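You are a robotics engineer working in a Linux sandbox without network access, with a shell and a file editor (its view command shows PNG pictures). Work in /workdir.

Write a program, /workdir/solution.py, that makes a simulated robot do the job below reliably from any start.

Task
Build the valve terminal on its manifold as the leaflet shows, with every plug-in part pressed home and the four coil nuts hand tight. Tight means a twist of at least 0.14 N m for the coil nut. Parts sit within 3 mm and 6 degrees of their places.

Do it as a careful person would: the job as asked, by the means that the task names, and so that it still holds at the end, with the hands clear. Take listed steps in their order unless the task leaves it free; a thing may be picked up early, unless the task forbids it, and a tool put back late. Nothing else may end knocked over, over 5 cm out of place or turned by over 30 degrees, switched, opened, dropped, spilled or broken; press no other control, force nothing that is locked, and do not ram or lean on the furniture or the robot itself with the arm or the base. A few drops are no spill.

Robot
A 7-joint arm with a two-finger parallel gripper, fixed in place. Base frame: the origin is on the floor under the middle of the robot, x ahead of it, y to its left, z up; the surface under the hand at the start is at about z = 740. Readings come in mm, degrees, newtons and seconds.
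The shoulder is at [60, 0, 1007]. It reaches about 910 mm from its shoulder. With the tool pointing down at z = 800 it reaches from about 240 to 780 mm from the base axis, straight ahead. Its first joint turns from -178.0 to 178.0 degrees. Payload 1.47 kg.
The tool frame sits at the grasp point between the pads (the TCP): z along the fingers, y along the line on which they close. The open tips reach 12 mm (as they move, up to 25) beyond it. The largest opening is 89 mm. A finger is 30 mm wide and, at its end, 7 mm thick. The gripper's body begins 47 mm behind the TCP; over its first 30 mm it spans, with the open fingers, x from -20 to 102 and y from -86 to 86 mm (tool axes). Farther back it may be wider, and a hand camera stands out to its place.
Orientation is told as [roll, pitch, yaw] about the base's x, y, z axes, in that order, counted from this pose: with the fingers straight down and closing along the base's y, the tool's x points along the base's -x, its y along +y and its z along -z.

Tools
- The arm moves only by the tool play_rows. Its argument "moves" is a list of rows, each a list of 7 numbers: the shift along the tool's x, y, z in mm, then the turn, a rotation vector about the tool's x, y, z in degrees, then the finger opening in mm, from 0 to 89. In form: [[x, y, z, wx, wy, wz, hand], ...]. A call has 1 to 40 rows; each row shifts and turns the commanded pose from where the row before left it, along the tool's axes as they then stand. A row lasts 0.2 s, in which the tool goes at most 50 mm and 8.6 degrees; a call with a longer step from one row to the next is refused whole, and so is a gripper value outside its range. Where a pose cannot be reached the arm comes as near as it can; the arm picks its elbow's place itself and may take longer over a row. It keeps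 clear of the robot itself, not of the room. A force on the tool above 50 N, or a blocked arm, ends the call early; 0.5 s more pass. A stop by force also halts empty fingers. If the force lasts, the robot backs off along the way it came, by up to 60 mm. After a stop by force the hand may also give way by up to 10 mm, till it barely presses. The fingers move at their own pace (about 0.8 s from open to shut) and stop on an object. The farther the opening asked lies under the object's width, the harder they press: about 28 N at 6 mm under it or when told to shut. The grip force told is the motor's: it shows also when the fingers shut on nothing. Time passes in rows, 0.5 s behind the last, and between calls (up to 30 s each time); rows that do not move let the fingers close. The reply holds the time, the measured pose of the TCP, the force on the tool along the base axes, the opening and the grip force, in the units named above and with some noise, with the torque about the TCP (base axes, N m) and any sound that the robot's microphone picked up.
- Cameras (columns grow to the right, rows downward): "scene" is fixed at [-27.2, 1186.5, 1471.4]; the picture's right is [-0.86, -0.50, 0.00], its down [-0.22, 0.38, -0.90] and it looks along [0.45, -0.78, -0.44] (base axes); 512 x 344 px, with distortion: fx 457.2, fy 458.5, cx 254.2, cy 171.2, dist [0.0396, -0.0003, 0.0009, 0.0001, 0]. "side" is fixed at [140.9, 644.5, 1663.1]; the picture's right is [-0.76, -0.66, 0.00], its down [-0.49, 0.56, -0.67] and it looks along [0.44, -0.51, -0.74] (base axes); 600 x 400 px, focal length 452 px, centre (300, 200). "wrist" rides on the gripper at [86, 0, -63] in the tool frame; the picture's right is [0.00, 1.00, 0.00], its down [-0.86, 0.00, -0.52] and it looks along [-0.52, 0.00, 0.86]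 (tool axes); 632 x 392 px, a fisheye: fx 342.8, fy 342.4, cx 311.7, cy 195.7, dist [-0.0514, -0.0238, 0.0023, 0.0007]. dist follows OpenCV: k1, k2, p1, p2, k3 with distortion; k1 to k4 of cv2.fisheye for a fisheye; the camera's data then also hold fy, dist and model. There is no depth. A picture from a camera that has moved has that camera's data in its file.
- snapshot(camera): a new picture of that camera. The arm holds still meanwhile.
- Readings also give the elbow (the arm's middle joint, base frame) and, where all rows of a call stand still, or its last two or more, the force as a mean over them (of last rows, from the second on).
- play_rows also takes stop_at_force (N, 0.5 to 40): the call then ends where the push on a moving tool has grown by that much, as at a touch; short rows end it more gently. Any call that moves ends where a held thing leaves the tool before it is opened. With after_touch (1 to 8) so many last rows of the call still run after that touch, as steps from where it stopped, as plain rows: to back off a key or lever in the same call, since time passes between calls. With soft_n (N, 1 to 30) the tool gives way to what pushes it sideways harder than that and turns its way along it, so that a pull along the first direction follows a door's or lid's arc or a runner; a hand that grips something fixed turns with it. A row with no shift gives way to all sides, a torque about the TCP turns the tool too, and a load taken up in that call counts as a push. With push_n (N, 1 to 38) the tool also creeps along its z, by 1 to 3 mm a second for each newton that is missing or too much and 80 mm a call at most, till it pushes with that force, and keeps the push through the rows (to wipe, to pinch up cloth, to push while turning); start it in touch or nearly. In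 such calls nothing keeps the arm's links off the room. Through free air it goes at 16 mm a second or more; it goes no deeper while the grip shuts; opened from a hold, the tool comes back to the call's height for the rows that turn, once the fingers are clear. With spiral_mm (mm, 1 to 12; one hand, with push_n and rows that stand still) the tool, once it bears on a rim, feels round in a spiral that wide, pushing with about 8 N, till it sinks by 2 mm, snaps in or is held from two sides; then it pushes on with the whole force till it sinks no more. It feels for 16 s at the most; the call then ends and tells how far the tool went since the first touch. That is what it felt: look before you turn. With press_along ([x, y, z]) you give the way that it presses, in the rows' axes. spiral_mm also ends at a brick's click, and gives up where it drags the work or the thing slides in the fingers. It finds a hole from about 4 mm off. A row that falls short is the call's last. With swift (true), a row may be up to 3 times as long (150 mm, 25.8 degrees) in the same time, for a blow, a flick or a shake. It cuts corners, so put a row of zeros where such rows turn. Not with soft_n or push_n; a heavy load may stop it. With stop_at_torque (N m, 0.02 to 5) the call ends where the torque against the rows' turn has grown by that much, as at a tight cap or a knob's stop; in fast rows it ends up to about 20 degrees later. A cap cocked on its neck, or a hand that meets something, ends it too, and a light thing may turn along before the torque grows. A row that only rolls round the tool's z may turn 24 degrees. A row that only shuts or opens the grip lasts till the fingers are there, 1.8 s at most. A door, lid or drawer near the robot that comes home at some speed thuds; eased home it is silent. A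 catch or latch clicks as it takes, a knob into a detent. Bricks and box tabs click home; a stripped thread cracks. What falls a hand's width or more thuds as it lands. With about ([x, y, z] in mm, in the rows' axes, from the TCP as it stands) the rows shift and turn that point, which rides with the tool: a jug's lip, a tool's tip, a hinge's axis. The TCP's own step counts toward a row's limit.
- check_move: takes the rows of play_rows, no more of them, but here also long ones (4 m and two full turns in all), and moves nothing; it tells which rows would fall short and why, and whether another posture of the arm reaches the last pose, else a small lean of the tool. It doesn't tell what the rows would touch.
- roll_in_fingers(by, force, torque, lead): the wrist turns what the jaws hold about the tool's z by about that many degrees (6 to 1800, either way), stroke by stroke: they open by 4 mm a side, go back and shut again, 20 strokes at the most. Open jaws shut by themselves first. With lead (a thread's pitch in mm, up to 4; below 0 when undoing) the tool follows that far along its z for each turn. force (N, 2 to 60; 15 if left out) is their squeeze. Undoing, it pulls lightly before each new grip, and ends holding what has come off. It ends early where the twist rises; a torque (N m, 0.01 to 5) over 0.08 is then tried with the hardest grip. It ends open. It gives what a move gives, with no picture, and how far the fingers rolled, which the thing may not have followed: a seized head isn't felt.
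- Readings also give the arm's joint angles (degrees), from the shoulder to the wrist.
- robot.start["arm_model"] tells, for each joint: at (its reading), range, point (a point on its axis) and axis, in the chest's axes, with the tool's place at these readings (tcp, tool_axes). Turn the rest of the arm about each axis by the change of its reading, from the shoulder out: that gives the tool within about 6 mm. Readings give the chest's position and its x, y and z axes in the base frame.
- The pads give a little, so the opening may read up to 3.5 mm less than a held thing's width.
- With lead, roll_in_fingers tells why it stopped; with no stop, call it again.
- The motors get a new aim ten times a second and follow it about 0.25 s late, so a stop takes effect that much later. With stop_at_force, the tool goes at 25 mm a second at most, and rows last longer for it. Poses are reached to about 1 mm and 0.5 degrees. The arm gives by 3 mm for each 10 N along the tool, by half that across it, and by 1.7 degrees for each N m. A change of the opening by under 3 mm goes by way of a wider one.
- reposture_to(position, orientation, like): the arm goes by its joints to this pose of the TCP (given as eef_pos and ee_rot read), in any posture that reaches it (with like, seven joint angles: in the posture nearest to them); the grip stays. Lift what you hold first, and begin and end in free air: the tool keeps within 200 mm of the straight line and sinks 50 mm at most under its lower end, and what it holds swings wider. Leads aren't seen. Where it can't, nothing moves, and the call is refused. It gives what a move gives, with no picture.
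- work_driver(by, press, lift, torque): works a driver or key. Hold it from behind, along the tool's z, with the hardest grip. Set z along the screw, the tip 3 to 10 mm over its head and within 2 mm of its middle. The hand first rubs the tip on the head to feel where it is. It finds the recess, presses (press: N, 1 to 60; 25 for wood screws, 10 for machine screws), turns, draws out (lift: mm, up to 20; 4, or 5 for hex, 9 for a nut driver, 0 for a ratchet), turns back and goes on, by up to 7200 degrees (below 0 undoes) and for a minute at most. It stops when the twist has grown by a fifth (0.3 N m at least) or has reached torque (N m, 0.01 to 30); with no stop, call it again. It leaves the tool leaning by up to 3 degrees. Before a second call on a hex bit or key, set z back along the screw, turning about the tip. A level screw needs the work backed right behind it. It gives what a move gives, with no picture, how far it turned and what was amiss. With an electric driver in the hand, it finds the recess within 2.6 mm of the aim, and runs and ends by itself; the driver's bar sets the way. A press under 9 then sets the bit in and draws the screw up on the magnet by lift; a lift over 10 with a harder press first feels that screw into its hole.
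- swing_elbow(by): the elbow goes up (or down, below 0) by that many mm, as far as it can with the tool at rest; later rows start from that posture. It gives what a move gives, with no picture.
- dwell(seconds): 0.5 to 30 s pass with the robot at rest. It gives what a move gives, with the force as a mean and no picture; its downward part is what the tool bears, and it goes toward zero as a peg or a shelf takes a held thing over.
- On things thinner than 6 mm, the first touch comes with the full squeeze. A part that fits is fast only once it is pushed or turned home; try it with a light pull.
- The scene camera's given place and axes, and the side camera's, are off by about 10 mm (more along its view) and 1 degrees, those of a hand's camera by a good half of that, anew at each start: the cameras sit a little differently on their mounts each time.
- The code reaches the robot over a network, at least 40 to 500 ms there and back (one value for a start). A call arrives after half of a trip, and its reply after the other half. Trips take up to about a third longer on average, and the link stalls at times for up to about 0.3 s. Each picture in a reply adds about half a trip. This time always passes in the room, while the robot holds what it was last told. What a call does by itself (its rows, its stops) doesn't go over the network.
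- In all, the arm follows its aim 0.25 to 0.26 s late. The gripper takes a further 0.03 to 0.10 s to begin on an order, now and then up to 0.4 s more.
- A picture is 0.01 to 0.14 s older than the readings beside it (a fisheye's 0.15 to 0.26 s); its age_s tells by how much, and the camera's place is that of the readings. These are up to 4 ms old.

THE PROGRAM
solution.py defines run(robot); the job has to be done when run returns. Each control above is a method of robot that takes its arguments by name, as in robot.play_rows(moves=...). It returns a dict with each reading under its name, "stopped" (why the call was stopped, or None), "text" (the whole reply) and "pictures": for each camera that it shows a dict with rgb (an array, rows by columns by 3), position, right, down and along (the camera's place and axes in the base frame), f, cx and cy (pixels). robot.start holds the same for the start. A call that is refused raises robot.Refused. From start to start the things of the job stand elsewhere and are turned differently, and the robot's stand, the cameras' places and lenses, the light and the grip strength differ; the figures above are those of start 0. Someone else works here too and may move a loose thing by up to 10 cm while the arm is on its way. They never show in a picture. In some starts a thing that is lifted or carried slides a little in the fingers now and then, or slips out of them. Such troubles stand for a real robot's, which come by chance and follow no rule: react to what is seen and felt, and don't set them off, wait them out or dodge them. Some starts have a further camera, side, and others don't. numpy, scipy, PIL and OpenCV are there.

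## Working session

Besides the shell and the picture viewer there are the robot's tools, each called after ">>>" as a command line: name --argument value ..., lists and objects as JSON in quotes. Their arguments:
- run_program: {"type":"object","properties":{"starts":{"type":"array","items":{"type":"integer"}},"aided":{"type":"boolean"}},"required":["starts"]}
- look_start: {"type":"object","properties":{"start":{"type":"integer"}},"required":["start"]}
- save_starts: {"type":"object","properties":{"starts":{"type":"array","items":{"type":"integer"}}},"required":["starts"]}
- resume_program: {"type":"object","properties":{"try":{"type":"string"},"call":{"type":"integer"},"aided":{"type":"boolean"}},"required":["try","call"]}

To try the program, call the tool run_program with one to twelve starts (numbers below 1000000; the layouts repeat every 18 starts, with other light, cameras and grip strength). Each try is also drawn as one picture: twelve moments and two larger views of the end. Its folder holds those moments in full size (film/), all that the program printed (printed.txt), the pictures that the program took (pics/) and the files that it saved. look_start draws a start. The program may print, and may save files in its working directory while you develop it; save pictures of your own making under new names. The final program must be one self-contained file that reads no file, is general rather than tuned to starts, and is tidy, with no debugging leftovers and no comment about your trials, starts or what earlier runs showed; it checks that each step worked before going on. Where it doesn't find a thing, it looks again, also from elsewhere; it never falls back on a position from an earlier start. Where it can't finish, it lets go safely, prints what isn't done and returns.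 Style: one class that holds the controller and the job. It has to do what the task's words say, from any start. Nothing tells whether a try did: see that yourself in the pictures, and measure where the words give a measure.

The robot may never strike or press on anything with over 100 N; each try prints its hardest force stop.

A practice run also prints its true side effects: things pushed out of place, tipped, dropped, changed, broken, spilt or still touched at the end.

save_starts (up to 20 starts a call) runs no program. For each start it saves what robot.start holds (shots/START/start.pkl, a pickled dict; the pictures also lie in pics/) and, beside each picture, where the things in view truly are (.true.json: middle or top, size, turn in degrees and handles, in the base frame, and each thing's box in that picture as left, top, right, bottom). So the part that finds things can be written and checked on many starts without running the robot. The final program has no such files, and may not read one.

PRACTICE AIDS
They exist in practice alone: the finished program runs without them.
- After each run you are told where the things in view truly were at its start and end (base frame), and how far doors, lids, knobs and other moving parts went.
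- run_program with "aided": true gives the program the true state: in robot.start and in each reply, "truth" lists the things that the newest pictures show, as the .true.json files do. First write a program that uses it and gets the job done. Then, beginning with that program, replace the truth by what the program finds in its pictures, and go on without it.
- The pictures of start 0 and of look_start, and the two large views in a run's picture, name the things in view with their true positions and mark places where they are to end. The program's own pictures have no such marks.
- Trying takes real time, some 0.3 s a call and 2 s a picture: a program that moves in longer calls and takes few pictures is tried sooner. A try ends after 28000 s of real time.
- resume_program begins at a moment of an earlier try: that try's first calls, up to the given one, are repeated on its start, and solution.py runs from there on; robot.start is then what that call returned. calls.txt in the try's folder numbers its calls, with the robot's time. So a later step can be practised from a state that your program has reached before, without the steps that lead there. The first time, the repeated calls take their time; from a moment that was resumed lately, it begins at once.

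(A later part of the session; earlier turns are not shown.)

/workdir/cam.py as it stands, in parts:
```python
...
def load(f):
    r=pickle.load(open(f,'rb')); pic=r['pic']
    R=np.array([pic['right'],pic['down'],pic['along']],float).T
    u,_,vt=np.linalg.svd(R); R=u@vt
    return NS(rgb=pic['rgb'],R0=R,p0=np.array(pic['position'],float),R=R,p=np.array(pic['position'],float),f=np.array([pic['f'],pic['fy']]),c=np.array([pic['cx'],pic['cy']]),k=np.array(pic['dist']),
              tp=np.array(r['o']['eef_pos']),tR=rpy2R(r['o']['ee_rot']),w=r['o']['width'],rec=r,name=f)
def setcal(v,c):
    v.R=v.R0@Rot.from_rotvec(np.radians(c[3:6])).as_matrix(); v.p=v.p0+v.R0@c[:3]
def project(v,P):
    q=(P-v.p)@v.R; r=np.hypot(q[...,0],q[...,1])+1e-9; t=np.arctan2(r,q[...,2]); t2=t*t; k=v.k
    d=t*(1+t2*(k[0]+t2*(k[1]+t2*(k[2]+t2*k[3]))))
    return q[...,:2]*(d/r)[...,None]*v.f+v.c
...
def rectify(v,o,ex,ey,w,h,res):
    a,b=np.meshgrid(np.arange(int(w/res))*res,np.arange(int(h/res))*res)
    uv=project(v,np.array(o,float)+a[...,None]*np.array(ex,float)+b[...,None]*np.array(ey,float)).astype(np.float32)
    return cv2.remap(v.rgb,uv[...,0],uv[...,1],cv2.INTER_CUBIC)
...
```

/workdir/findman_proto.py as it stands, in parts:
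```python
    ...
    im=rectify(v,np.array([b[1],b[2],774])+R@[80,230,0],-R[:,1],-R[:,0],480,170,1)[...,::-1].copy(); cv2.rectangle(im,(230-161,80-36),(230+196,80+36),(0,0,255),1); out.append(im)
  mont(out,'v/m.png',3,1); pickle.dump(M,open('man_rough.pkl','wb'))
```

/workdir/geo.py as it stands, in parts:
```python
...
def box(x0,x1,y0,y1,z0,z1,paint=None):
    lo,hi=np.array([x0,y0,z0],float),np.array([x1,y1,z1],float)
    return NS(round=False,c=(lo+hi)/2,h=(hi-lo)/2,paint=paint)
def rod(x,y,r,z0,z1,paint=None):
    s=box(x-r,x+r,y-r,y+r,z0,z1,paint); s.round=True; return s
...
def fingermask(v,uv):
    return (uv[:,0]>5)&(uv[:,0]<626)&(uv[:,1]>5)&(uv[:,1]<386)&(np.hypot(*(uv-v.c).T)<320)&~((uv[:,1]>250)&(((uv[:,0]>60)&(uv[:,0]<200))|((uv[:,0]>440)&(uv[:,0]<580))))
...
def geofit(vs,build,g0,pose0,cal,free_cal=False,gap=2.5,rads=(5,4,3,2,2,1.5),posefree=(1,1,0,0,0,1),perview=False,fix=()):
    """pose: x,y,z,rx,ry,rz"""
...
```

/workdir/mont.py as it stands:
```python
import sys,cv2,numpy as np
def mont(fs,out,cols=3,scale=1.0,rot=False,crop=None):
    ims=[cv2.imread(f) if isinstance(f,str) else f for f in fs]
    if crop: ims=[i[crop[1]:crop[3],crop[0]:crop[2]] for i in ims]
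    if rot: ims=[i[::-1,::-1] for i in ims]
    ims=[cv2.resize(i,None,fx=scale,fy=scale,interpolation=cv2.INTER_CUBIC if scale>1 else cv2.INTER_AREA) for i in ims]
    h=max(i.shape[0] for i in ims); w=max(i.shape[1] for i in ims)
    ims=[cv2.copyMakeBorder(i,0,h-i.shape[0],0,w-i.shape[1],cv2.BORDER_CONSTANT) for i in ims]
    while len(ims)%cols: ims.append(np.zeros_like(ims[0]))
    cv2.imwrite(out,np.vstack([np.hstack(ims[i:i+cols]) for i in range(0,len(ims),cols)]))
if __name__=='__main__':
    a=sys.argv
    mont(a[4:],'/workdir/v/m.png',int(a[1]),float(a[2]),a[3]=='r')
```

>>> run_program --starts '[10,11,12,13,14,15,16,17]' --aided true

```text
start 10: the program ran to its end; ended at 87 s after 72 calls; force stops 0; side effects: none; picture: runs/007_start10/film.png
truly, at the start (base frame, mm): solenoid coil middle [580.0, -365.0, 753.0], turned 164.0 degrees; solenoid coil middle [638.0, -364.0, 753.0], turned -176.0 degrees; solenoid coil middle [414.0, -168.0, 753.0], turned -36.0 degrees; solenoid coil middle [528.0, -256.0, 757.0], turned -113.0 degrees; air valve middle [686.0, 226.0, 768.0], turned 6.0 degrees; coil nut middle [704.0, 84.0, 746.0], turned 151.0 degrees; air valve middle [647.0, 353.0, 768.0], turned 67.0 degrees; coil nut middle [492.0, -398.0, 746.0], turned -158.0 degrees; air valve middle [512.0, 579.0, 772.0], turned 13.0 degrees; coil nut middle [370.0, 74.0, 746.0], turned 156.0 degrees; air valve middle [710.0, 439.0, 768.0], turned -86.0 degrees; coil nut middle [643.0, 144.0, 746.0], turned -48.0 degrees; blanking plate middle [606.0, 286.0, 753.0], turned 91.0 degrees; bus module middle [370.0, 307.0, 766.0], turned 120.0 degrees; silencer middle [302.0, 69.0, 764.0], turned 53.0 degrees; silencer middle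 [678.0, 41.0, 764.0], turned 140.0 degrees
truly, at the end (base frame, mm): solenoid coil middle [580.0, -365.0, 753.0], turned 164.0 degrees; solenoid coil middle [638.0, -364.0, 753.0], turned -176.0 degrees; solenoid coil middle [414.0, -168.0, 753.0], turned -36.0 degrees; solenoid coil middle [528.0, -256.0, 757.0], turned -113.0 degrees; air valve middle [686.0, 226.0, 768.0], turned 6.0 degrees; coil nut middle [704.0, 84.0, 746.0], turned 151.0 degrees; air valve middle [647.0, 353.0, 768.0], turned 67.0 degrees; coil nut middle [492.0, -398.0, 746.0], turned -158.0 degrees; air valve middle [512.0, 579.0, 772.0], turned 13.0 degrees; coil nut middle [370.0, 74.0, 746.0], turned 156.0 degrees; air valve middle [710.0, 439.0, 768.0], turned -86.0 degrees; coil nut middle [643.0, 144.0, 746.0], turned -48.0 degrees; blanking plate middle [606.0, 286.0, 753.0], turned 91.0 degrees; bus module middle [370.0, 307.0, 766.0], turned 120.0 degrees; silencer middle [302.0, 69.0, 764.0], turned 53.0 degrees; silencer middle [678.0, 41.0, 764.0], turned 140.0 degrees

start 11: the program ran to its end; ended at 94 s after 72 calls; force stops 0; side effects: none; picture: runs/007_start11/film.png
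truly, at the start (base frame, mm): solenoid coil middle [378.0, -404.0, 753.0], turned -57.0 degrees; solenoid coil middle [763.0, -423.0, 753.0], turned 5.0 degrees; solenoid coil middle [375.0, -606.0, 753.0], turned -155.0 degrees; solenoid coil middle [541.0, -552.0, 757.0], turned -88.0 degrees; air valve middle [374.0, 83.0, 768.0], turned -130.0 degrees; coil nut middle [633.0, -148.0, 746.0], turned 97.0 degrees; air valve middle [527.0, 239.0, 772.0], turned -174.0 degrees; coil nut middle [686.0, -147.0, 746.0], turned 65.0 degrees; air valve middle [508.0, 120.0, 772.0], turned -61.0 degrees; coil nut middle [433.0, -307.0, 746.0], turned -90.0 degrees; air valve middle [610.0, 268.0, 772.0], turned -116.0 degrees; coil nut middle [430.0, -626.0, 746.0], turned -33.0 degrees; blanking plate middle [725.0, 187.0, 750.0], turned 170.0 degrees; bus module middle [379.0, 174.0, 766.0], turned 0.0 degrees; silencer middle [668.0, -263.0, 764.0], turned 128.0 degrees; silencer middle [488.0, -250.0, 770.0], turned 24.0 degrees
truly, at the end (base frame, mm): solenoid coil middle [378.0, -404.0, 753.0], turned -57.0 degrees; solenoid coil middle [763.0, -423.0, 753.0], turned 5.0 degrees; solenoid coil middle [375.0, -606.0, 753.0], turned -155.0 degrees; solenoid coil middle [541.0, -552.0, 757.0], turned -88.0 degrees; air valve middle [374.0, 83.0, 768.0], turned -130.0 degrees; coil nut middle [633.0, -148.0, 746.0], turned 97.0 degrees; air valve middle [527.0, 239.0, 772.0], turned -174.0 degrees; coil nut middle [686.0, -147.0, 746.0], turned 65.0 degrees; air valve middle [508.0, 120.0, 772.0], turned -61.0 degrees; coil nut middle [433.0, -307.0, 746.0], turned -90.0 degrees; air valve middle [610.0, 268.0, 772.0], turned -116.0 degrees; coil nut middle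 [430.0, -626.0, 746.0], turned -33.0 degrees; blanking plate middle [725.0, 187.0, 750.0], turned 170.0 degrees; bus module middle [379.0, 174.0, 766.0], turned 0.0 degrees; silencer middle [668.0, -263.0, 764.0], turned 128.0 degrees; silencer middle [488.0, -250.0, 770.0], turned 24.0 degrees

start 12: the program ran to its end; ended at 86 s after 72 calls; force stops 0; side effects: none; picture: runs/007_start12/film.png
truly, at the start (base frame, mm): solenoid coil middle [603.0, -110.0, 753.0], turned -81.0 degrees; solenoid coil middle [378.0, -373.0, 753.0], turned -23.0 degrees; solenoid coil middle [633.0, -171.0, 753.0], turned -112.0 degrees; solenoid coil middle [511.0, -276.0, 757.0], turned -174.0 degrees; air valve middle [583.0, 294.0, 772.0], turned -119.0 degrees; coil nut middle [632.0, -37.0, 746.0], turned 132.0 degrees; air valve middle [647.0, 485.0, 768.0], turned -134.0 degrees; coil nut middle [388.0, -441.0, 746.0], turned 112.0 degrees; air valve middle [678.0, 34.0, 768.0], turned 126.0 degrees; coil nut middle [760.0, -309.0, 746.0], turned -79.0 degrees; air valve middle [459.0, -12.0, 771.0], turned -43.0 degrees; coil nut middle [731.0, -451.0, 746.0], turned -22.0 degrees; blanking plate middle [401.0, 150.0, 750.0], turned 111.0 degrees; bus module middle [695.0, 119.0, 766.0], turned 97.0 degrees; silencer middle [717.0, -114.0, 764.0], turned 47.0 degrees; silencer middle [539.0, -521.0, 748.0], turned 177.0 degrees
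truly, at the end (base frame, mm): solenoid coil middle [603.0, -110.0, 753.0], turned -81.0 degrees; solenoid coil middle [378.0, -373.0, 753.0], turned -23.0 degrees; solenoid coil middle [633.0, -171.0, 753.0], turned -112.0 degrees; solenoid coil middle [511.0, -276.0, 757.0], turned -174.0 degrees; air valve middle [583.0, 294.0, 772.0], turned -119.0 degrees; coil nut middle [632.0, -37.0, 746.0], turned 132.0 degrees; air valve middle [647.0, 485.0, 768.0], turned -134.0 degrees; coil nut middle [388.0, -441.0, 746.0], turned 112.0 degrees; air valve middle [678.0, 34.0, 768.0], turned 126.0 degrees; coil nut middle [760.0, -309.0, 746.0], turned -79.0 degrees; air valve middle [459.0, -12.0, 771.0], turned -43.0 degrees; coil nut middle [731.0, -451.0, 746.0], turned -22.0 degrees; blanking plate middle [401.0, 150.0, 750.0], turned 111.0 degrees; bus module middle [695.0, 119.0, 766.0], turned 97.0 degrees; silencer middle [717.0, -114.0, 764.0], turned 47.0 degrees; silencer middle [539.0, -521.0, 748.0], turned 177.0 degrees

start 13: the program ran to its end; ended at 96 s after 72 calls; force stops 0; side effects: none; picture: runs/007_start13/film.png
truly, at the start (base frame, mm): solenoid coil middle [502.0, -297.0, 757.0], turned -38.0 degrees; solenoid coil middle [521.0, -433.0, 753.0], turned 141.0 degrees; solenoid coil middle [635.0, 45.0, 753.0], turned -165.0 degrees; solenoid coil middle [516.0, -360.0, 757.0], turned -153.0 degrees; air valve middle [661.0, 338.0, 772.0], turned 45.0 degrees; coil nut middle [417.0, 5.0, 746.0], turned -140.0 degrees; air valve middle [674.0, 251.0, 768.0], turned -141.0 degrees; coil nut middle [605.0, -40.0, 746.0], turned 62.0 degrees; air valve middle [457.0, 175.0, 771.0], turned 65.0 degrees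; coil nut middle [751.0, -210.0, 746.0], turned 160.0 degrees; air valve middle [381.0, 240.0, 768.0], turned -118.0 degrees; coil nut middle [630.0, -217.0, 750.0], turned -8.0 degrees; blanking plate middle [543.0, 616.0, 750.0], turned -169.0 degrees; bus module middle [664.0, 167.0, 766.0], turned 89.0 degrees; silencer middle [517.0, -151.0, 768.0], turned -28.0 degrees; silencer middle [695.0, -16.0, 764.0], turned 16.0 degrees
truly, at the end (base frame, mm): solenoid coil middle [502.0, -297.0, 757.0], turned -38.0 degrees; solenoid coil middle [521.0, -433.0, 753.0], turned 141.0 degrees; solenoid coil middle [635.0, 45.0, 753.0], turned -165.0 degrees; solenoid coil middle [516.0, -360.0, 757.0], turned -153.0 degrees; air valve middle [661.0, 338.0, 772.0], turned 45.0 degrees; coil nut middle [417.0, 5.0, 746.0], turned -140.0 degrees; air valve middle [674.0, 251.0, 768.0], turned -141.0 degrees; coil nut middle [605.0, -40.0, 746.0], turned 62.0 degrees; air valve middle [457.0, 175.0, 771.0], turned 65.0 degrees; coil nut middle [751.0, -210.0, 746.0], turned 160.0 degrees; air valve middle [381.0, 240.0, 768.0], turned -118.0 degrees; coil nut middle [630.0, -217.0, 750.0], turned -8.0 degrees; blanking plate middle [543.0, 616.0, 750.0], turned -169.0 degrees; bus module middle [664.0, 167.0, 766.0], turned 89.0 degrees; silencer middle [517.0, -151.0, 768.0], turned -28.0 degrees; silencer middle [695.0, -16.0, 764.0], turned 16.0 degrees

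start 14: the program ran to its end; ended at 95 s after 72 calls; force stops 0; side effects: none; picture: runs/007_start14/film.png
truly, at the start (base frame, mm): solenoid coil middle [772.0, -279.0, 753.0], turned 121.0 degrees; solenoid coil middle [722.0, 7.0, 753.0], turned 16.0 degrees; solenoid coil middle [606.0, -237.0, 757.0], turned -35.0 degrees; solenoid coil middle [556.0, -353.0, 757.0], turned -78.0 degrees; air valve middle [665.0, 151.0, 768.0], turned 103.0 degrees; coil nut middle [674.0, -49.0, 746.0], turned -174.0 degrees; air valve middle [388.0, 385.0, 768.0], turned 26.0 degrees; coil nut middle [389.0, -311.0, 746.0], turned -5.0 degrees; air valve middle [735.0, 200.0, 768.0], turned 164.0 degrees; coil nut middle [649.0, -336.0, 750.0], turned 159.0 degrees; air valve middle [454.0, 462.0, 768.0], turned -65.0 degrees; coil nut middle [843.0, -220.0, 746.0], turned -130.0 degrees; blanking plate middle [703.0, 467.0, 754.0], turned -37.0 degrees; bus module middle [559.0, 329.0, 770.0], turned -173.0 degrees; silencer middle [513.0, -416.0, 764.0], turned 128.0 degrees; silencer middle [663.0, 33.0, 764.0], turned -46.0 degrees
truly, at the end (base frame, mm): solenoid coil middle [772.0, -279.0, 753.0], turned 121.0 degrees; solenoid coil middle [722.0, 7.0, 753.0], turned 16.0 degrees; solenoid coil middle [606.0, -237.0, 757.0], turned -35.0 degrees; solenoid coil middle [556.0, -353.0, 757.0], turned -78.0 degrees; air valve middle [665.0, 151.0, 768.0], turned 103.0 degrees; coil nut middle [674.0, -49.0, 746.0], turned -174.0 degrees; air valve middle [388.0, 385.0, 768.0], turned 26.0 degrees; coil nut middle [389.0, -311.0, 746.0], turned -5.0 degrees; air valve middle [735.0, 200.0, 768.0], turned 164.0 degrees; coil nut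 middle [649.0, -336.0, 750.0], turned 159.0 degrees; air valve middle [454.0, 462.0, 768.0], turned -65.0 degrees; coil nut middle [843.0, -220.0, 746.0], turned -130.0 degrees; blanking plate middle [703.0, 467.0, 754.0], turned -37.0 degrees; bus module middle [559.0, 329.0, 770.0], turned -173.0 degrees; silencer middle [513.0, -416.0, 764.0], turned 128.0 degrees; silencer middle [663.0, 33.0, 764.0], turned -46.0 degrees

start 15: the program ran to its end; ended at 87 s after 72 calls; force stops 0; side effects: none; picture: runs/007_start15/film.png
truly, at the start (base frame, mm): solenoid coil middle [437.0, -239.0, 753.0], turned -145.0 degrees; solenoid coil middle [645.0, -417.0, 753.0], turned 66.0 degrees; solenoid coil middle [570.0, -427.0, 753.0], turned -25.0 degrees; solenoid coil middle [720.0, -287.0, 753.0], turned 75.0 degrees; air valve middle [380.0, 148.0, 768.0], turned -91.0 degrees; coil nut middle [571.0, -234.0, 750.0], turned 50.0 degrees; air valve middle [521.0, 354.0, 772.0], turned -7.0 degrees; coil nut middle [747.0, -240.0, 746.0], turned -15.0 degrees; air valve middle [373.0, 386.0, 768.0], turned -87.0 degrees; coil nut middle [370.0, -438.0, 746.0], turned 50.0 degrees; air valve middle [626.0, 160.0, 768.0], turned 143.0 degrees; coil nut middle [677.0, 68.0, 746.0], turned 49.0 degrees; blanking plate middle [610.0, 562.0, 750.0], turned -57.0 degrees; bus module middle [781.0, 375.0, 766.0], turned 3.0 degrees; silencer middle [309.0, -68.0, 764.0], turned 124.0 degrees; silencer middle [625.0, 96.0, 764.0], turned 120.0 degrees
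truly, at the end (base frame, mm): solenoid coil middle [437.0, -239.0, 753.0], turned -145.0 degrees; solenoid coil middle [645.0, -417.0, 753.0], turned 66.0 degrees; solenoid coil middle [570.0, -427.0, 753.0], turned -25.0 degrees; solenoid coil middle [720.0, -287.0, 753.0], turned 75.0 degrees; air valve middle [380.0, 148.0, 768.0], turned -91.0 degrees; coil nut middle [571.0, -234.0, 750.0], turned 50.0 degrees; air valve middle [521.0, 354.0, 772.0], turned -7.0 degrees; coil nut middle [747.0, -240.0, 746.0], turned -15.0 degrees; air valve middle [373.0, 386.0, 768.0], turned -87.0 degrees; coil nut middle [370.0, -438.0, 746.0], turned 50.0 degrees; air valve middle [626.0, 160.0, 768.0], turned 143.0 degrees; coil nut middle [677.0, 68.0, 746.0], turned 49.0 degrees; blanking plate middle [610.0, 562.0, 750.0], turned -57.0 degrees; bus module middle [781.0, 375.0, 766.0], turned 3.0 degrees; silencer middle [309.0, -68.0, 764.0], turned 124.0 degrees; silencer middle [625.0, 96.0, 764.0], turned 120.0 degrees

start 16: the program ran to its end; ended at 73 s after 72 calls; force stops 0; side effects: none; picture: runs/007_start16/film.png
truly, at the start (base frame, mm): solenoid coil middle [780.0, -179.0, 753.0], turned 105.0 degrees; solenoid coil middle [609.0, -456.0, 753.0], turned -65.0 degrees; solenoid coil middle [378.0, 34.0, 753.0], turned 70.0 degrees; solenoid coil middle [629.0, -51.0, 753.0], turned 138.0 degrees; air valve middle [291.0, 292.0, 768.0], turned 57.0 degrees; coil nut middle [454.0, 4.0, 746.0], turned -146.0 degrees; air valve middle [543.0, 594.0, 768.0], turned -37.0 degrees; coil nut middle [496.0, -201.0, 750.0], turned 66.0 degrees; air valve middle [626.0, 223.0, 768.0], turned -138.0 degrees; coil nut middle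 [409.0, -355.0, 746.0], turned 44.0 degrees; air valve middle [509.0, 462.0, 772.0], turned 179.0 degrees; coil nut middle [550.0, -332.0, 750.0], turned -38.0 degrees; blanking plate middle [638.0, 117.0, 750.0], turned 169.0 degrees; bus module middle [621.0, 470.0, 770.0], turned 20.0 degrees; silencer middle [695.0, 169.0, 764.0], turned -137.0 degrees; silencer middle [716.0, -27.0, 764.0], turned -23.0 degrees
truly, at the end (base frame, mm): solenoid coil middle [780.0, -179.0, 753.0], turned 105.0 degrees; solenoid coil middle [609.0, -456.0, 753.0], turned -65.0 degrees; solenoid coil middle [378.0, 34.0, 753.0], turned 70.0 degrees; solenoid coil middle [629.0, -51.0, 753.0], turned 138.0 degrees; air valve middle [291.0, 292.0, 768.0], turned 57.0 degrees; coil nut middle [454.0, 4.0, 746.0], turned -146.0 degrees; air valve middle [543.0, 594.0, 768.0], turned -37.0 degrees; coil nut middle [496.0, -201.0, 750.0], turned 66.0 degrees; air valve middle [626.0, 223.0, 768.0], turned -138.0 degrees; coil nut middle [409.0, -355.0, 746.0], turned 44.0 degrees; air valve middle [509.0, 462.0, 772.0], turned 179.0 degrees; coil nut middle [550.0, -332.0, 750.0], turned -38.0 degrees; blanking plate middle [638.0, 117.0, 750.0], turned 169.0 degrees; bus module middle [621.0, 470.0, 770.0], turned 20.0 degrees; silencer middle [695.0, 169.0, 764.0], turned -137.0 degrees; silencer middle [716.0, -27.0, 764.0], turned -23.0 degrees

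start 17: the program ran to its end; ended at 92 s after 72 calls; force stops 0; side effects: none; picture: runs/007_start17/film.png
truly, at the start (base frame, mm): solenoid coil middle [611.0, -213.0, 757.0], turned -158.0 degrees; solenoid coil middle [708.0, 20.0, 753.0], turned 35.0 degrees; solenoid coil middle [821.0, -313.0, 753.0], turned 165.0 degrees; solenoid coil middle [515.0, -361.0, 757.0], turned -113.0 degrees; air valve middle [554.0, 386.0, 772.0], turned -61.0 degrees; coil nut middle [367.0, -124.0, 746.0], turned 59.0 degrees; air valve middle [356.0, 492.0, 768.0], turned 142.0 degrees; coil nut middle [655.0, 20.0, 746.0], turned -21.0 degrees; air valve middle [605.0, 559.0, 768.0], turned 175.0 degrees; coil nut middle [423.0, -276.0, 746.0], turned 58.0 degrees; air valve middle [619.0, 207.0, 768.0], turned -16.0 degrees; coil nut middle [515.0, -256.0, 750.0], turned 167.0 degrees; blanking plate middle [645.0, 102.0, 750.0], turned -86.0 degrees; bus module middle [800.0, 358.0, 766.0], turned -148.0 degrees; silencer middle [484.0, 37.0, 770.0], turned 129.0 degrees; silencer middle [795.0, -227.0, 764.0], turned 61.0 degrees
truly, at the end (base frame, mm): solenoid coil middle [611.0, -213.0, 757.0], turned -158.0 degrees; solenoid coil middle [708.0, 20.0, 753.0], turned 35.0 degrees; solenoid coil middle [821.0, -313.0, 753.0], turned 165.0 degrees; solenoid coil middle [515.0, -361.0, 757.0], turned -113.0 degrees; air valve middle [554.0, 386.0, 772.0], turned -61.0 degrees; coil nut middle [367.0, -124.0, 746.0], turned 59.0 degrees; air valve middle [356.0, 492.0, 768.0], turned 142.0 degrees; coil nut middle [655.0, 20.0, 746.0], turned -21.0 degrees; air valve middle [605.0, 559.0, 768.0], turned 175.0 degrees; coil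 nut middle [423.0, -276.0, 746.0], turned 58.0 degrees; air valve middle [619.0, 207.0, 768.0], turned -16.0 degrees; coil nut middle [515.0, -256.0, 750.0], turned 167.0 degrees; blanking plate middle [645.0, 102.0, 750.0], turned -86.0 degrees; bus module middle [800.0, 358.0, 766.0], turned -148.0 degrees; silencer middle [484.0, 37.0, 770.0], turned 129.0 degrees; silencer middle [795.0, -227.0, 764.0], turned 61.0 degrees
```

```bash
cd /workdir; mkdir -p data; for i in $(seq 0 17); do ln -sfn $(ls -d /workdir/runs/00[567]_start$i) data/$i; done
cat > calall.py <<'EOF'
from geo import *
import io,contextlib
np.set_printoptions(suppress=True,linewidth=200)
def build(g):
    so=[box(-36,36,-196,161,6,34),box(-55.6,44.6,-198.4,170.5,0,6)]
    for x,y in [(21,141)]+[(16,46*k) for k in range(-2,3)]: so+=[rod(-x,y,3.9,34,41),rod(x,y,2.9,34,41)]
    ma=[box(-52.8,-39.1,y-w,y+w,6,6.2) for y,w in [(141,17),(-135,15.9),(-173,15.9)]+[(46*k,9.8) for k in range(-2,3)]]
    return so,ma
M=pickle.load(open('man_rough.pkl','rb')); out={}
for i in range(18):
    vs=[load(f'data/{i}/c{k}.pkl') for k in range(6)]+[load(f'data/{i}/s{k}.pkl') for k in('02','04','12','14')]
    with contextlib.redirect_stdout(io.StringIO()) as f:
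        g,po,cal,_=geofit(vs,build,{},[M[i][0],M[i][1],740,0,0,0],np.zeros(6),True,gap=4,rads=(25,20,16,12,9,6,4,3,2,2))
    print(i,f.getvalue()[3:].replace('\n',' ')); out[i]=(po,cal)
pickle.dump(out,open('cal_all.pkl','wb'))
EOF
time python3 calall.py
cat > t2.py <<'EOF'
from geo import *
from mont import mont
C=pickle.load(open('cal_all.pkl','rb')); out=[]
up=np.array([np.sin(np.radians(32)),0,np.cos(np.radians(32))])
for i in range(18):
    po,cal=C[i]; v=load(f'data/{i}/l1.pkl'); setcal(v,cal)
    out.append(rectify(v,np.array([po[0]+229,po[1]-100,745])+up*100,[0,-1,0],-up,140,60,0.3)[...,::-1])
mont(out,'v/m.png',3,1)
EOF
python3 t2.py
```

```text
0 pose [582.83  34.24 740.     0.     0.     0.02] cal [-4.157  3.841  7.735 -0.078  0.146 -0.302] med [0.21, 0.25, 0.31, 0.39, 0.31, 0.16, 0.29, 0.27, 0.31, 0.36] 
1 pose [533.17 134.69 740.     0.     0.    -0.01] cal [-2.069  2.204  5.692  0.177 -0.057  0.233] med [0.33, 0.33, 0.34, 0.42, 0.33, 0.24, 0.23, 0.38, 0.35, 0.34] 
2 pose [533.32  33.27 740.     0.     0.    -0.02] cal [-7.772  0.276 -7.794  0.316 -0.367 -0.397] med [0.29, 0.32, 0.23, 0.5, 0.31, 0.27, 0.31, 0.42, 0.32, 0.39] 
3 pose [533.85 -17.32 740.     0.     0.     0.02] cal [-1.182 -8.895  1.617  0.651  0.356  0.373] med [0.48, 0.37, 0.32, 0.37, 0.32, 0.31, 0.27, 0.25, 0.27, 0.35] 
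4 pose [ 534.03 -217.09  740.      0.      0.      0.02] cal [-0.354  0.827 -3.866 -0.171  0.366 -0.009] med [0.27, 0.28, 0.26, 0.25, 0.31, 0.22, 0.34, 0.24, 0.27, 0.29] 
5 pose [533.74  82.03 740.     0.     0.    -0.04] cal [ 0.399 -1.249 -3.466 -0.185  0.467  0.341] med [0.27, 0.26, 0.31, 0.37, 0.31, 0.32, 0.22, 0.31, 0.25, 0.33] 
6 pose [534.37  32.39 740.     0.     0.    -0.  ] cal [-3.146  3.244 -0.428 -0.377  0.077 -0.114] med [0.27, 0.36, 0.33, 0.38, 0.28, 0.23, 0.27, 0.27, 0.21, 0.28] 
7 pose [534.27  82.73 740.     0.     0.    -0.02] cal [ 3.466  4.598 -1.128 -0.508  0.133  0.022] med [0.29, 0.25, 0.26, 0.43, 0.27, 0.25, 0.37, 0.28, 0.28, 0.37] 
8 pose [533.85  83.12 740.     0.     0.    -0.01] cal [-2.275 -3.188 -1.76  -0.298 -0.751 -0.194] med [0.3, 0.44, 0.21, 0.44, 0.35, 0.25, 0.3, 0.37, 0.26, 0.37] 
9 pose [532.87  83.84 740.     0.     0.    -0.01] cal [-1.444 -5.451 -6.084  0.002  0.376  0.483] med [0.22, 0.22, 0.33, 0.36, 0.25, 0.21, 0.27, 0.34, 0.28, 0.48] 
10 pose [532.86 183.41 740.     0.     0.     0.01] cal [ 1.342  2.258  8.61  -0.168 -0.366 -0.089] med [0.27, 0.2, 0.37, 0.35, 0.29, 0.32, 0.45, 0.29, 0.34, 0.22] 
11 pose [ 532.88 -115.39  740.      0.      0.     -0.  ] cal [  4.79    1.46  -16.598   0.282  -0.024   0.223] med [0.23, 0.33, 0.23, 0.22, 0.23, 0.25, 0.3, 0.36, 0.28, 0.31] 
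12 pose [534.53 -15.83 740.     0.     0.    -0.04] cal [-0.915 -0.959  1.017 -0.004  0.357  0.277] med [0.19, 0.36, 0.26, 0.56, 0.23, 0.24, 0.35, 0.28, 0.28, 0.31] 
13 pose [535.03  83.52 740.     0.     0.    -0.08] cal [ 6.689 -5.325  7.717 -0.753 -0.872  0.168] med [0.25, 0.32, 0.25, 0.57, 0.36, 0.31, 0.29, 0.56, 0.29, 0.37] 
14 pose [583.18  83.01 740.     0.     0.     0.  ] cal [-5.413  1.357  4.756 -0.04  -0.284 -0.359] med [0.23, 0.36, 0.28, 0.38, 0.3, 0.23, 0.23, 0.26, 0.67, 0.26] 
15 pose [534.67  82.57 740.     0.     0.    -0.01] cal [ 3.24  -2.027 -7.958 -0.172 -0.072 -0.377] med [0.31, 0.29, 0.26, 0.43, 0.45, 0.29, 0.42, 0.43, 0.27, 0.52] 
16 pose [534.57  84.98 740.     0.     0.    -0.  ] cal [-2.028  1.502 -2.053  0.011  0.575  0.212] med [0.22, 0.19, 0.26, 0.43, 0.36, 0.24, 0.22, 0.32, 0.33, 0.48] 
17 pose [535.08  83.87 740.     0.     0.    -0.03] cal [-1.711 -1.288 -5.149 -0.025  0.388 -0.114] med [0.27, 0.26, 0.29, 0.29, 0.36, 0.35, 0.31, 0.39, 0.28, 0.42] 
real	0m27.275s
user	0m48.379s
sys	0m0.303s
```

View /workdir/v/m.png

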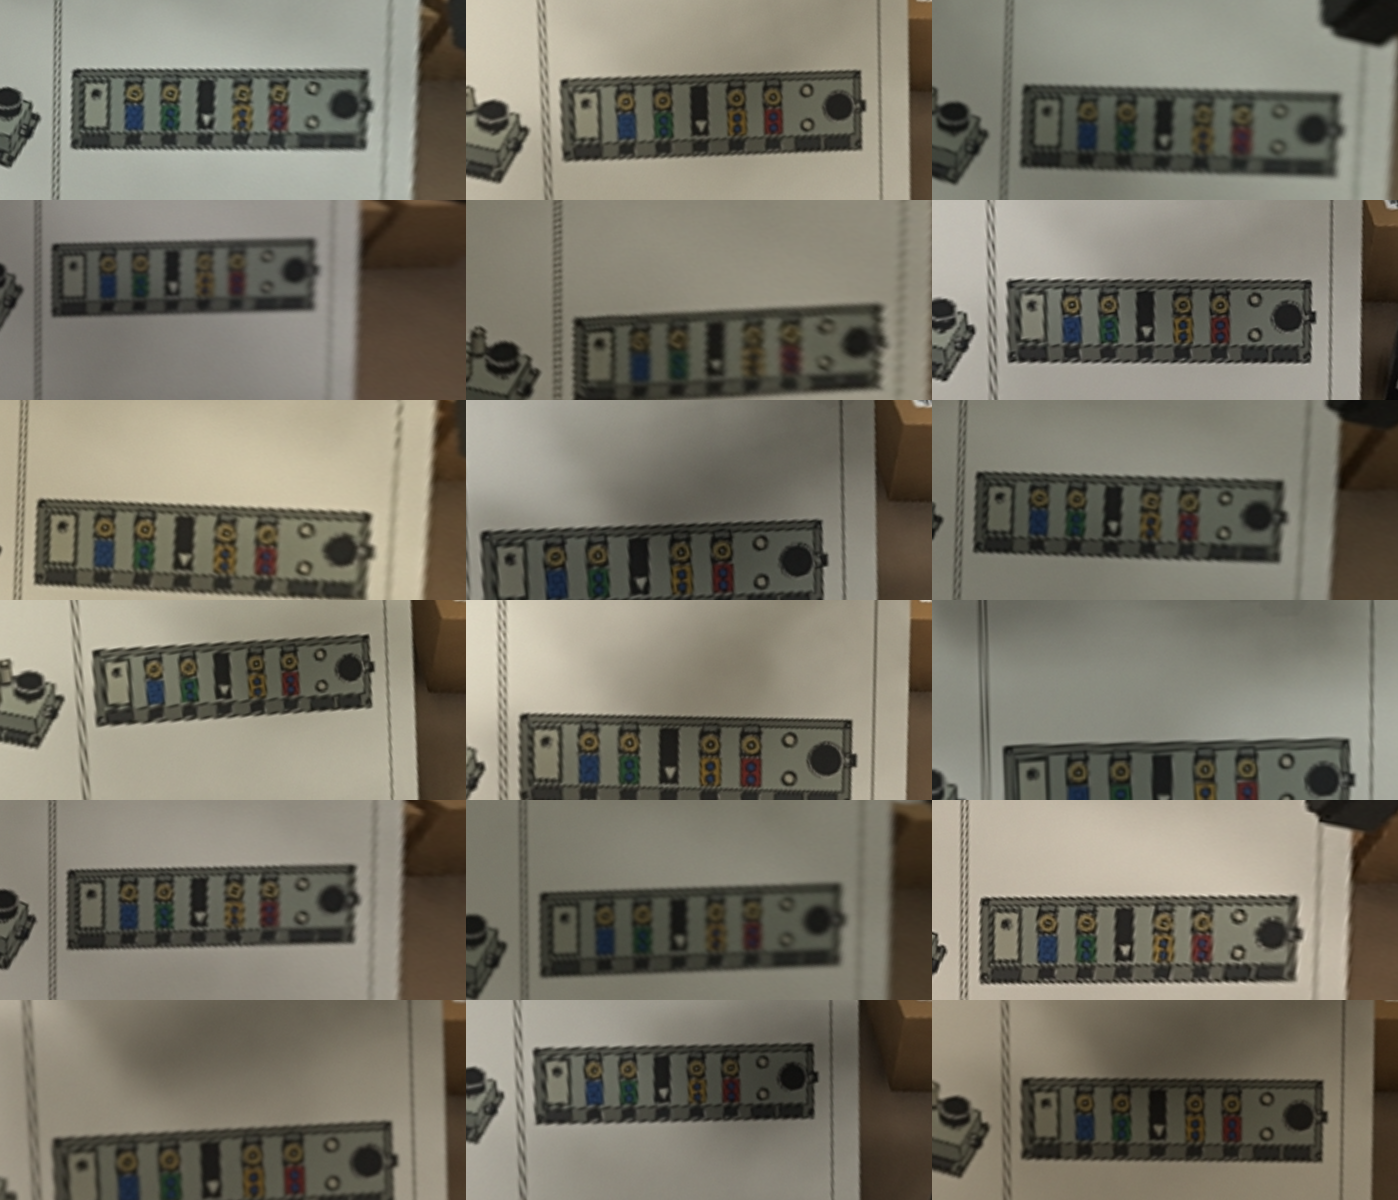

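```bash
cd /workdir
cat > t2.py <<'EOF'
from geo import *
from mont import mont
C=pickle.load(open('cal_all.pkl','rb')); out=[]
def mosaic(i,z=746,res=1.25,x0=480,y0=720,w=1440,h=840):
    po,cal=C[i]; a,b=np.meshgrid(np.arange(0,w,res),np.arange(0,h,res)); P=np.stack([po[0]+x0-b,po[1]+y0-a,0*a+z],-1); acc=0; W=1e-30
    for f in sorted(glob.glob(f'data/{i}/s??.pkl')):
        v=load(f); setcal(v,cal); uv=project(v,P).astype(np.float32); ok=fingermask(v,uv.reshape(-1,2)).reshape(a.shape)
        wt=ok*(300/np.linalg.norm(P-v.p,axis=-1))**40; acc=acc+wt[...,None]*cv2.remap(v.rgb,uv[...,0],uv[...,1],1); W=W+wt
    im=np.ascontiguousarray((acc/W[...,None]).astype(np.uint8)[...,::-1])
    for k in range(-700,701,100): cv2.putText(im,'|%d'%k,(int((y0-k)/res),12),0,0.4,(0,255,255),1)
    for k in range(-300,500,100): cv2.putText(im,'_%d'%k,(0,int((x0-k)/res)),0,0.4,(0,255,255),1)
    return im
if __name__=='__main__': mont([mosaic(i,res=1.6) for i in (0,2,11,12)],'v/m.png',2,1)
EOF
python3 t2.py
```

```text
(no output)
```

View /workdir/v/m.png

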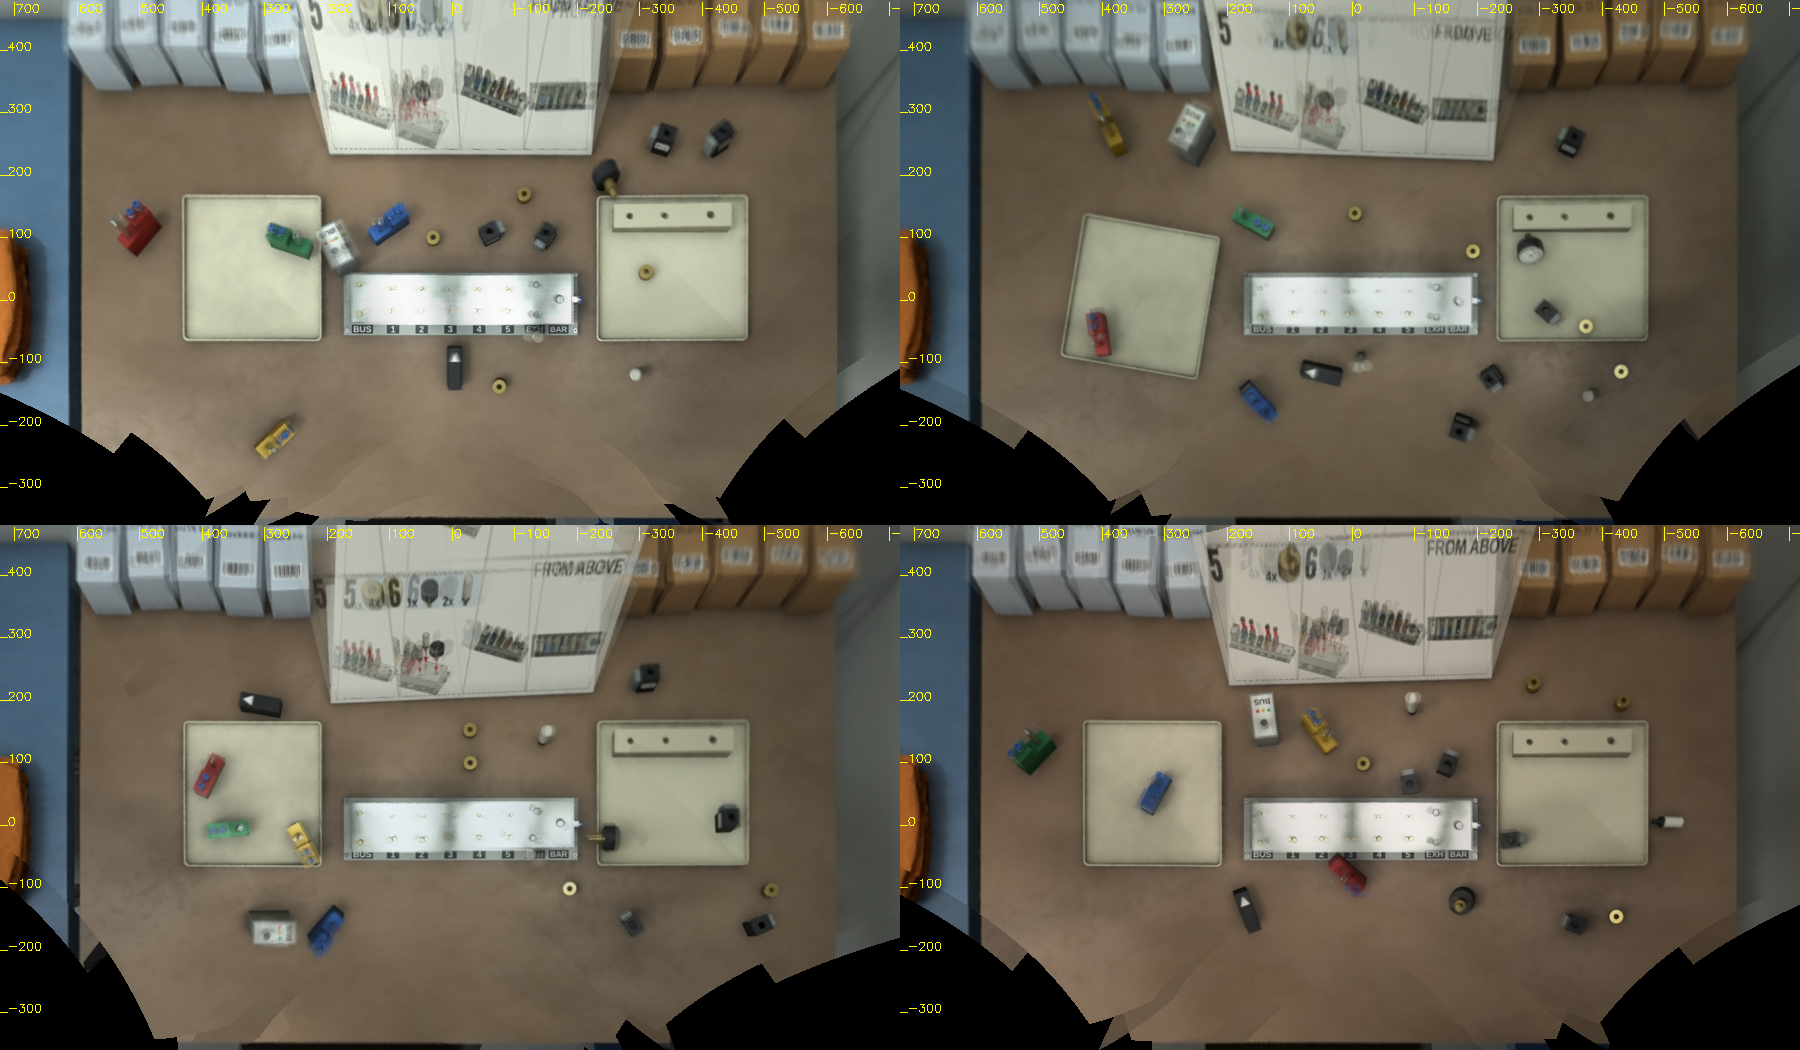

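```bash
cd /workdir
cp t2.py mosaic.py; cat > t2.py <<'EOF'
from mosaic import *
out=[]
for i in range(18):
    im=mosaic(i,z=752,res=2.0,x0=330,y0=560,w=1140,h=600); cv2.putText(im,str(i),(30,290),0,0.8,(255,255,255),2); out.append(im)
mont(out,'v/m.png',3,1)
EOF
python3 t2.py
```

```text
(no output)
```

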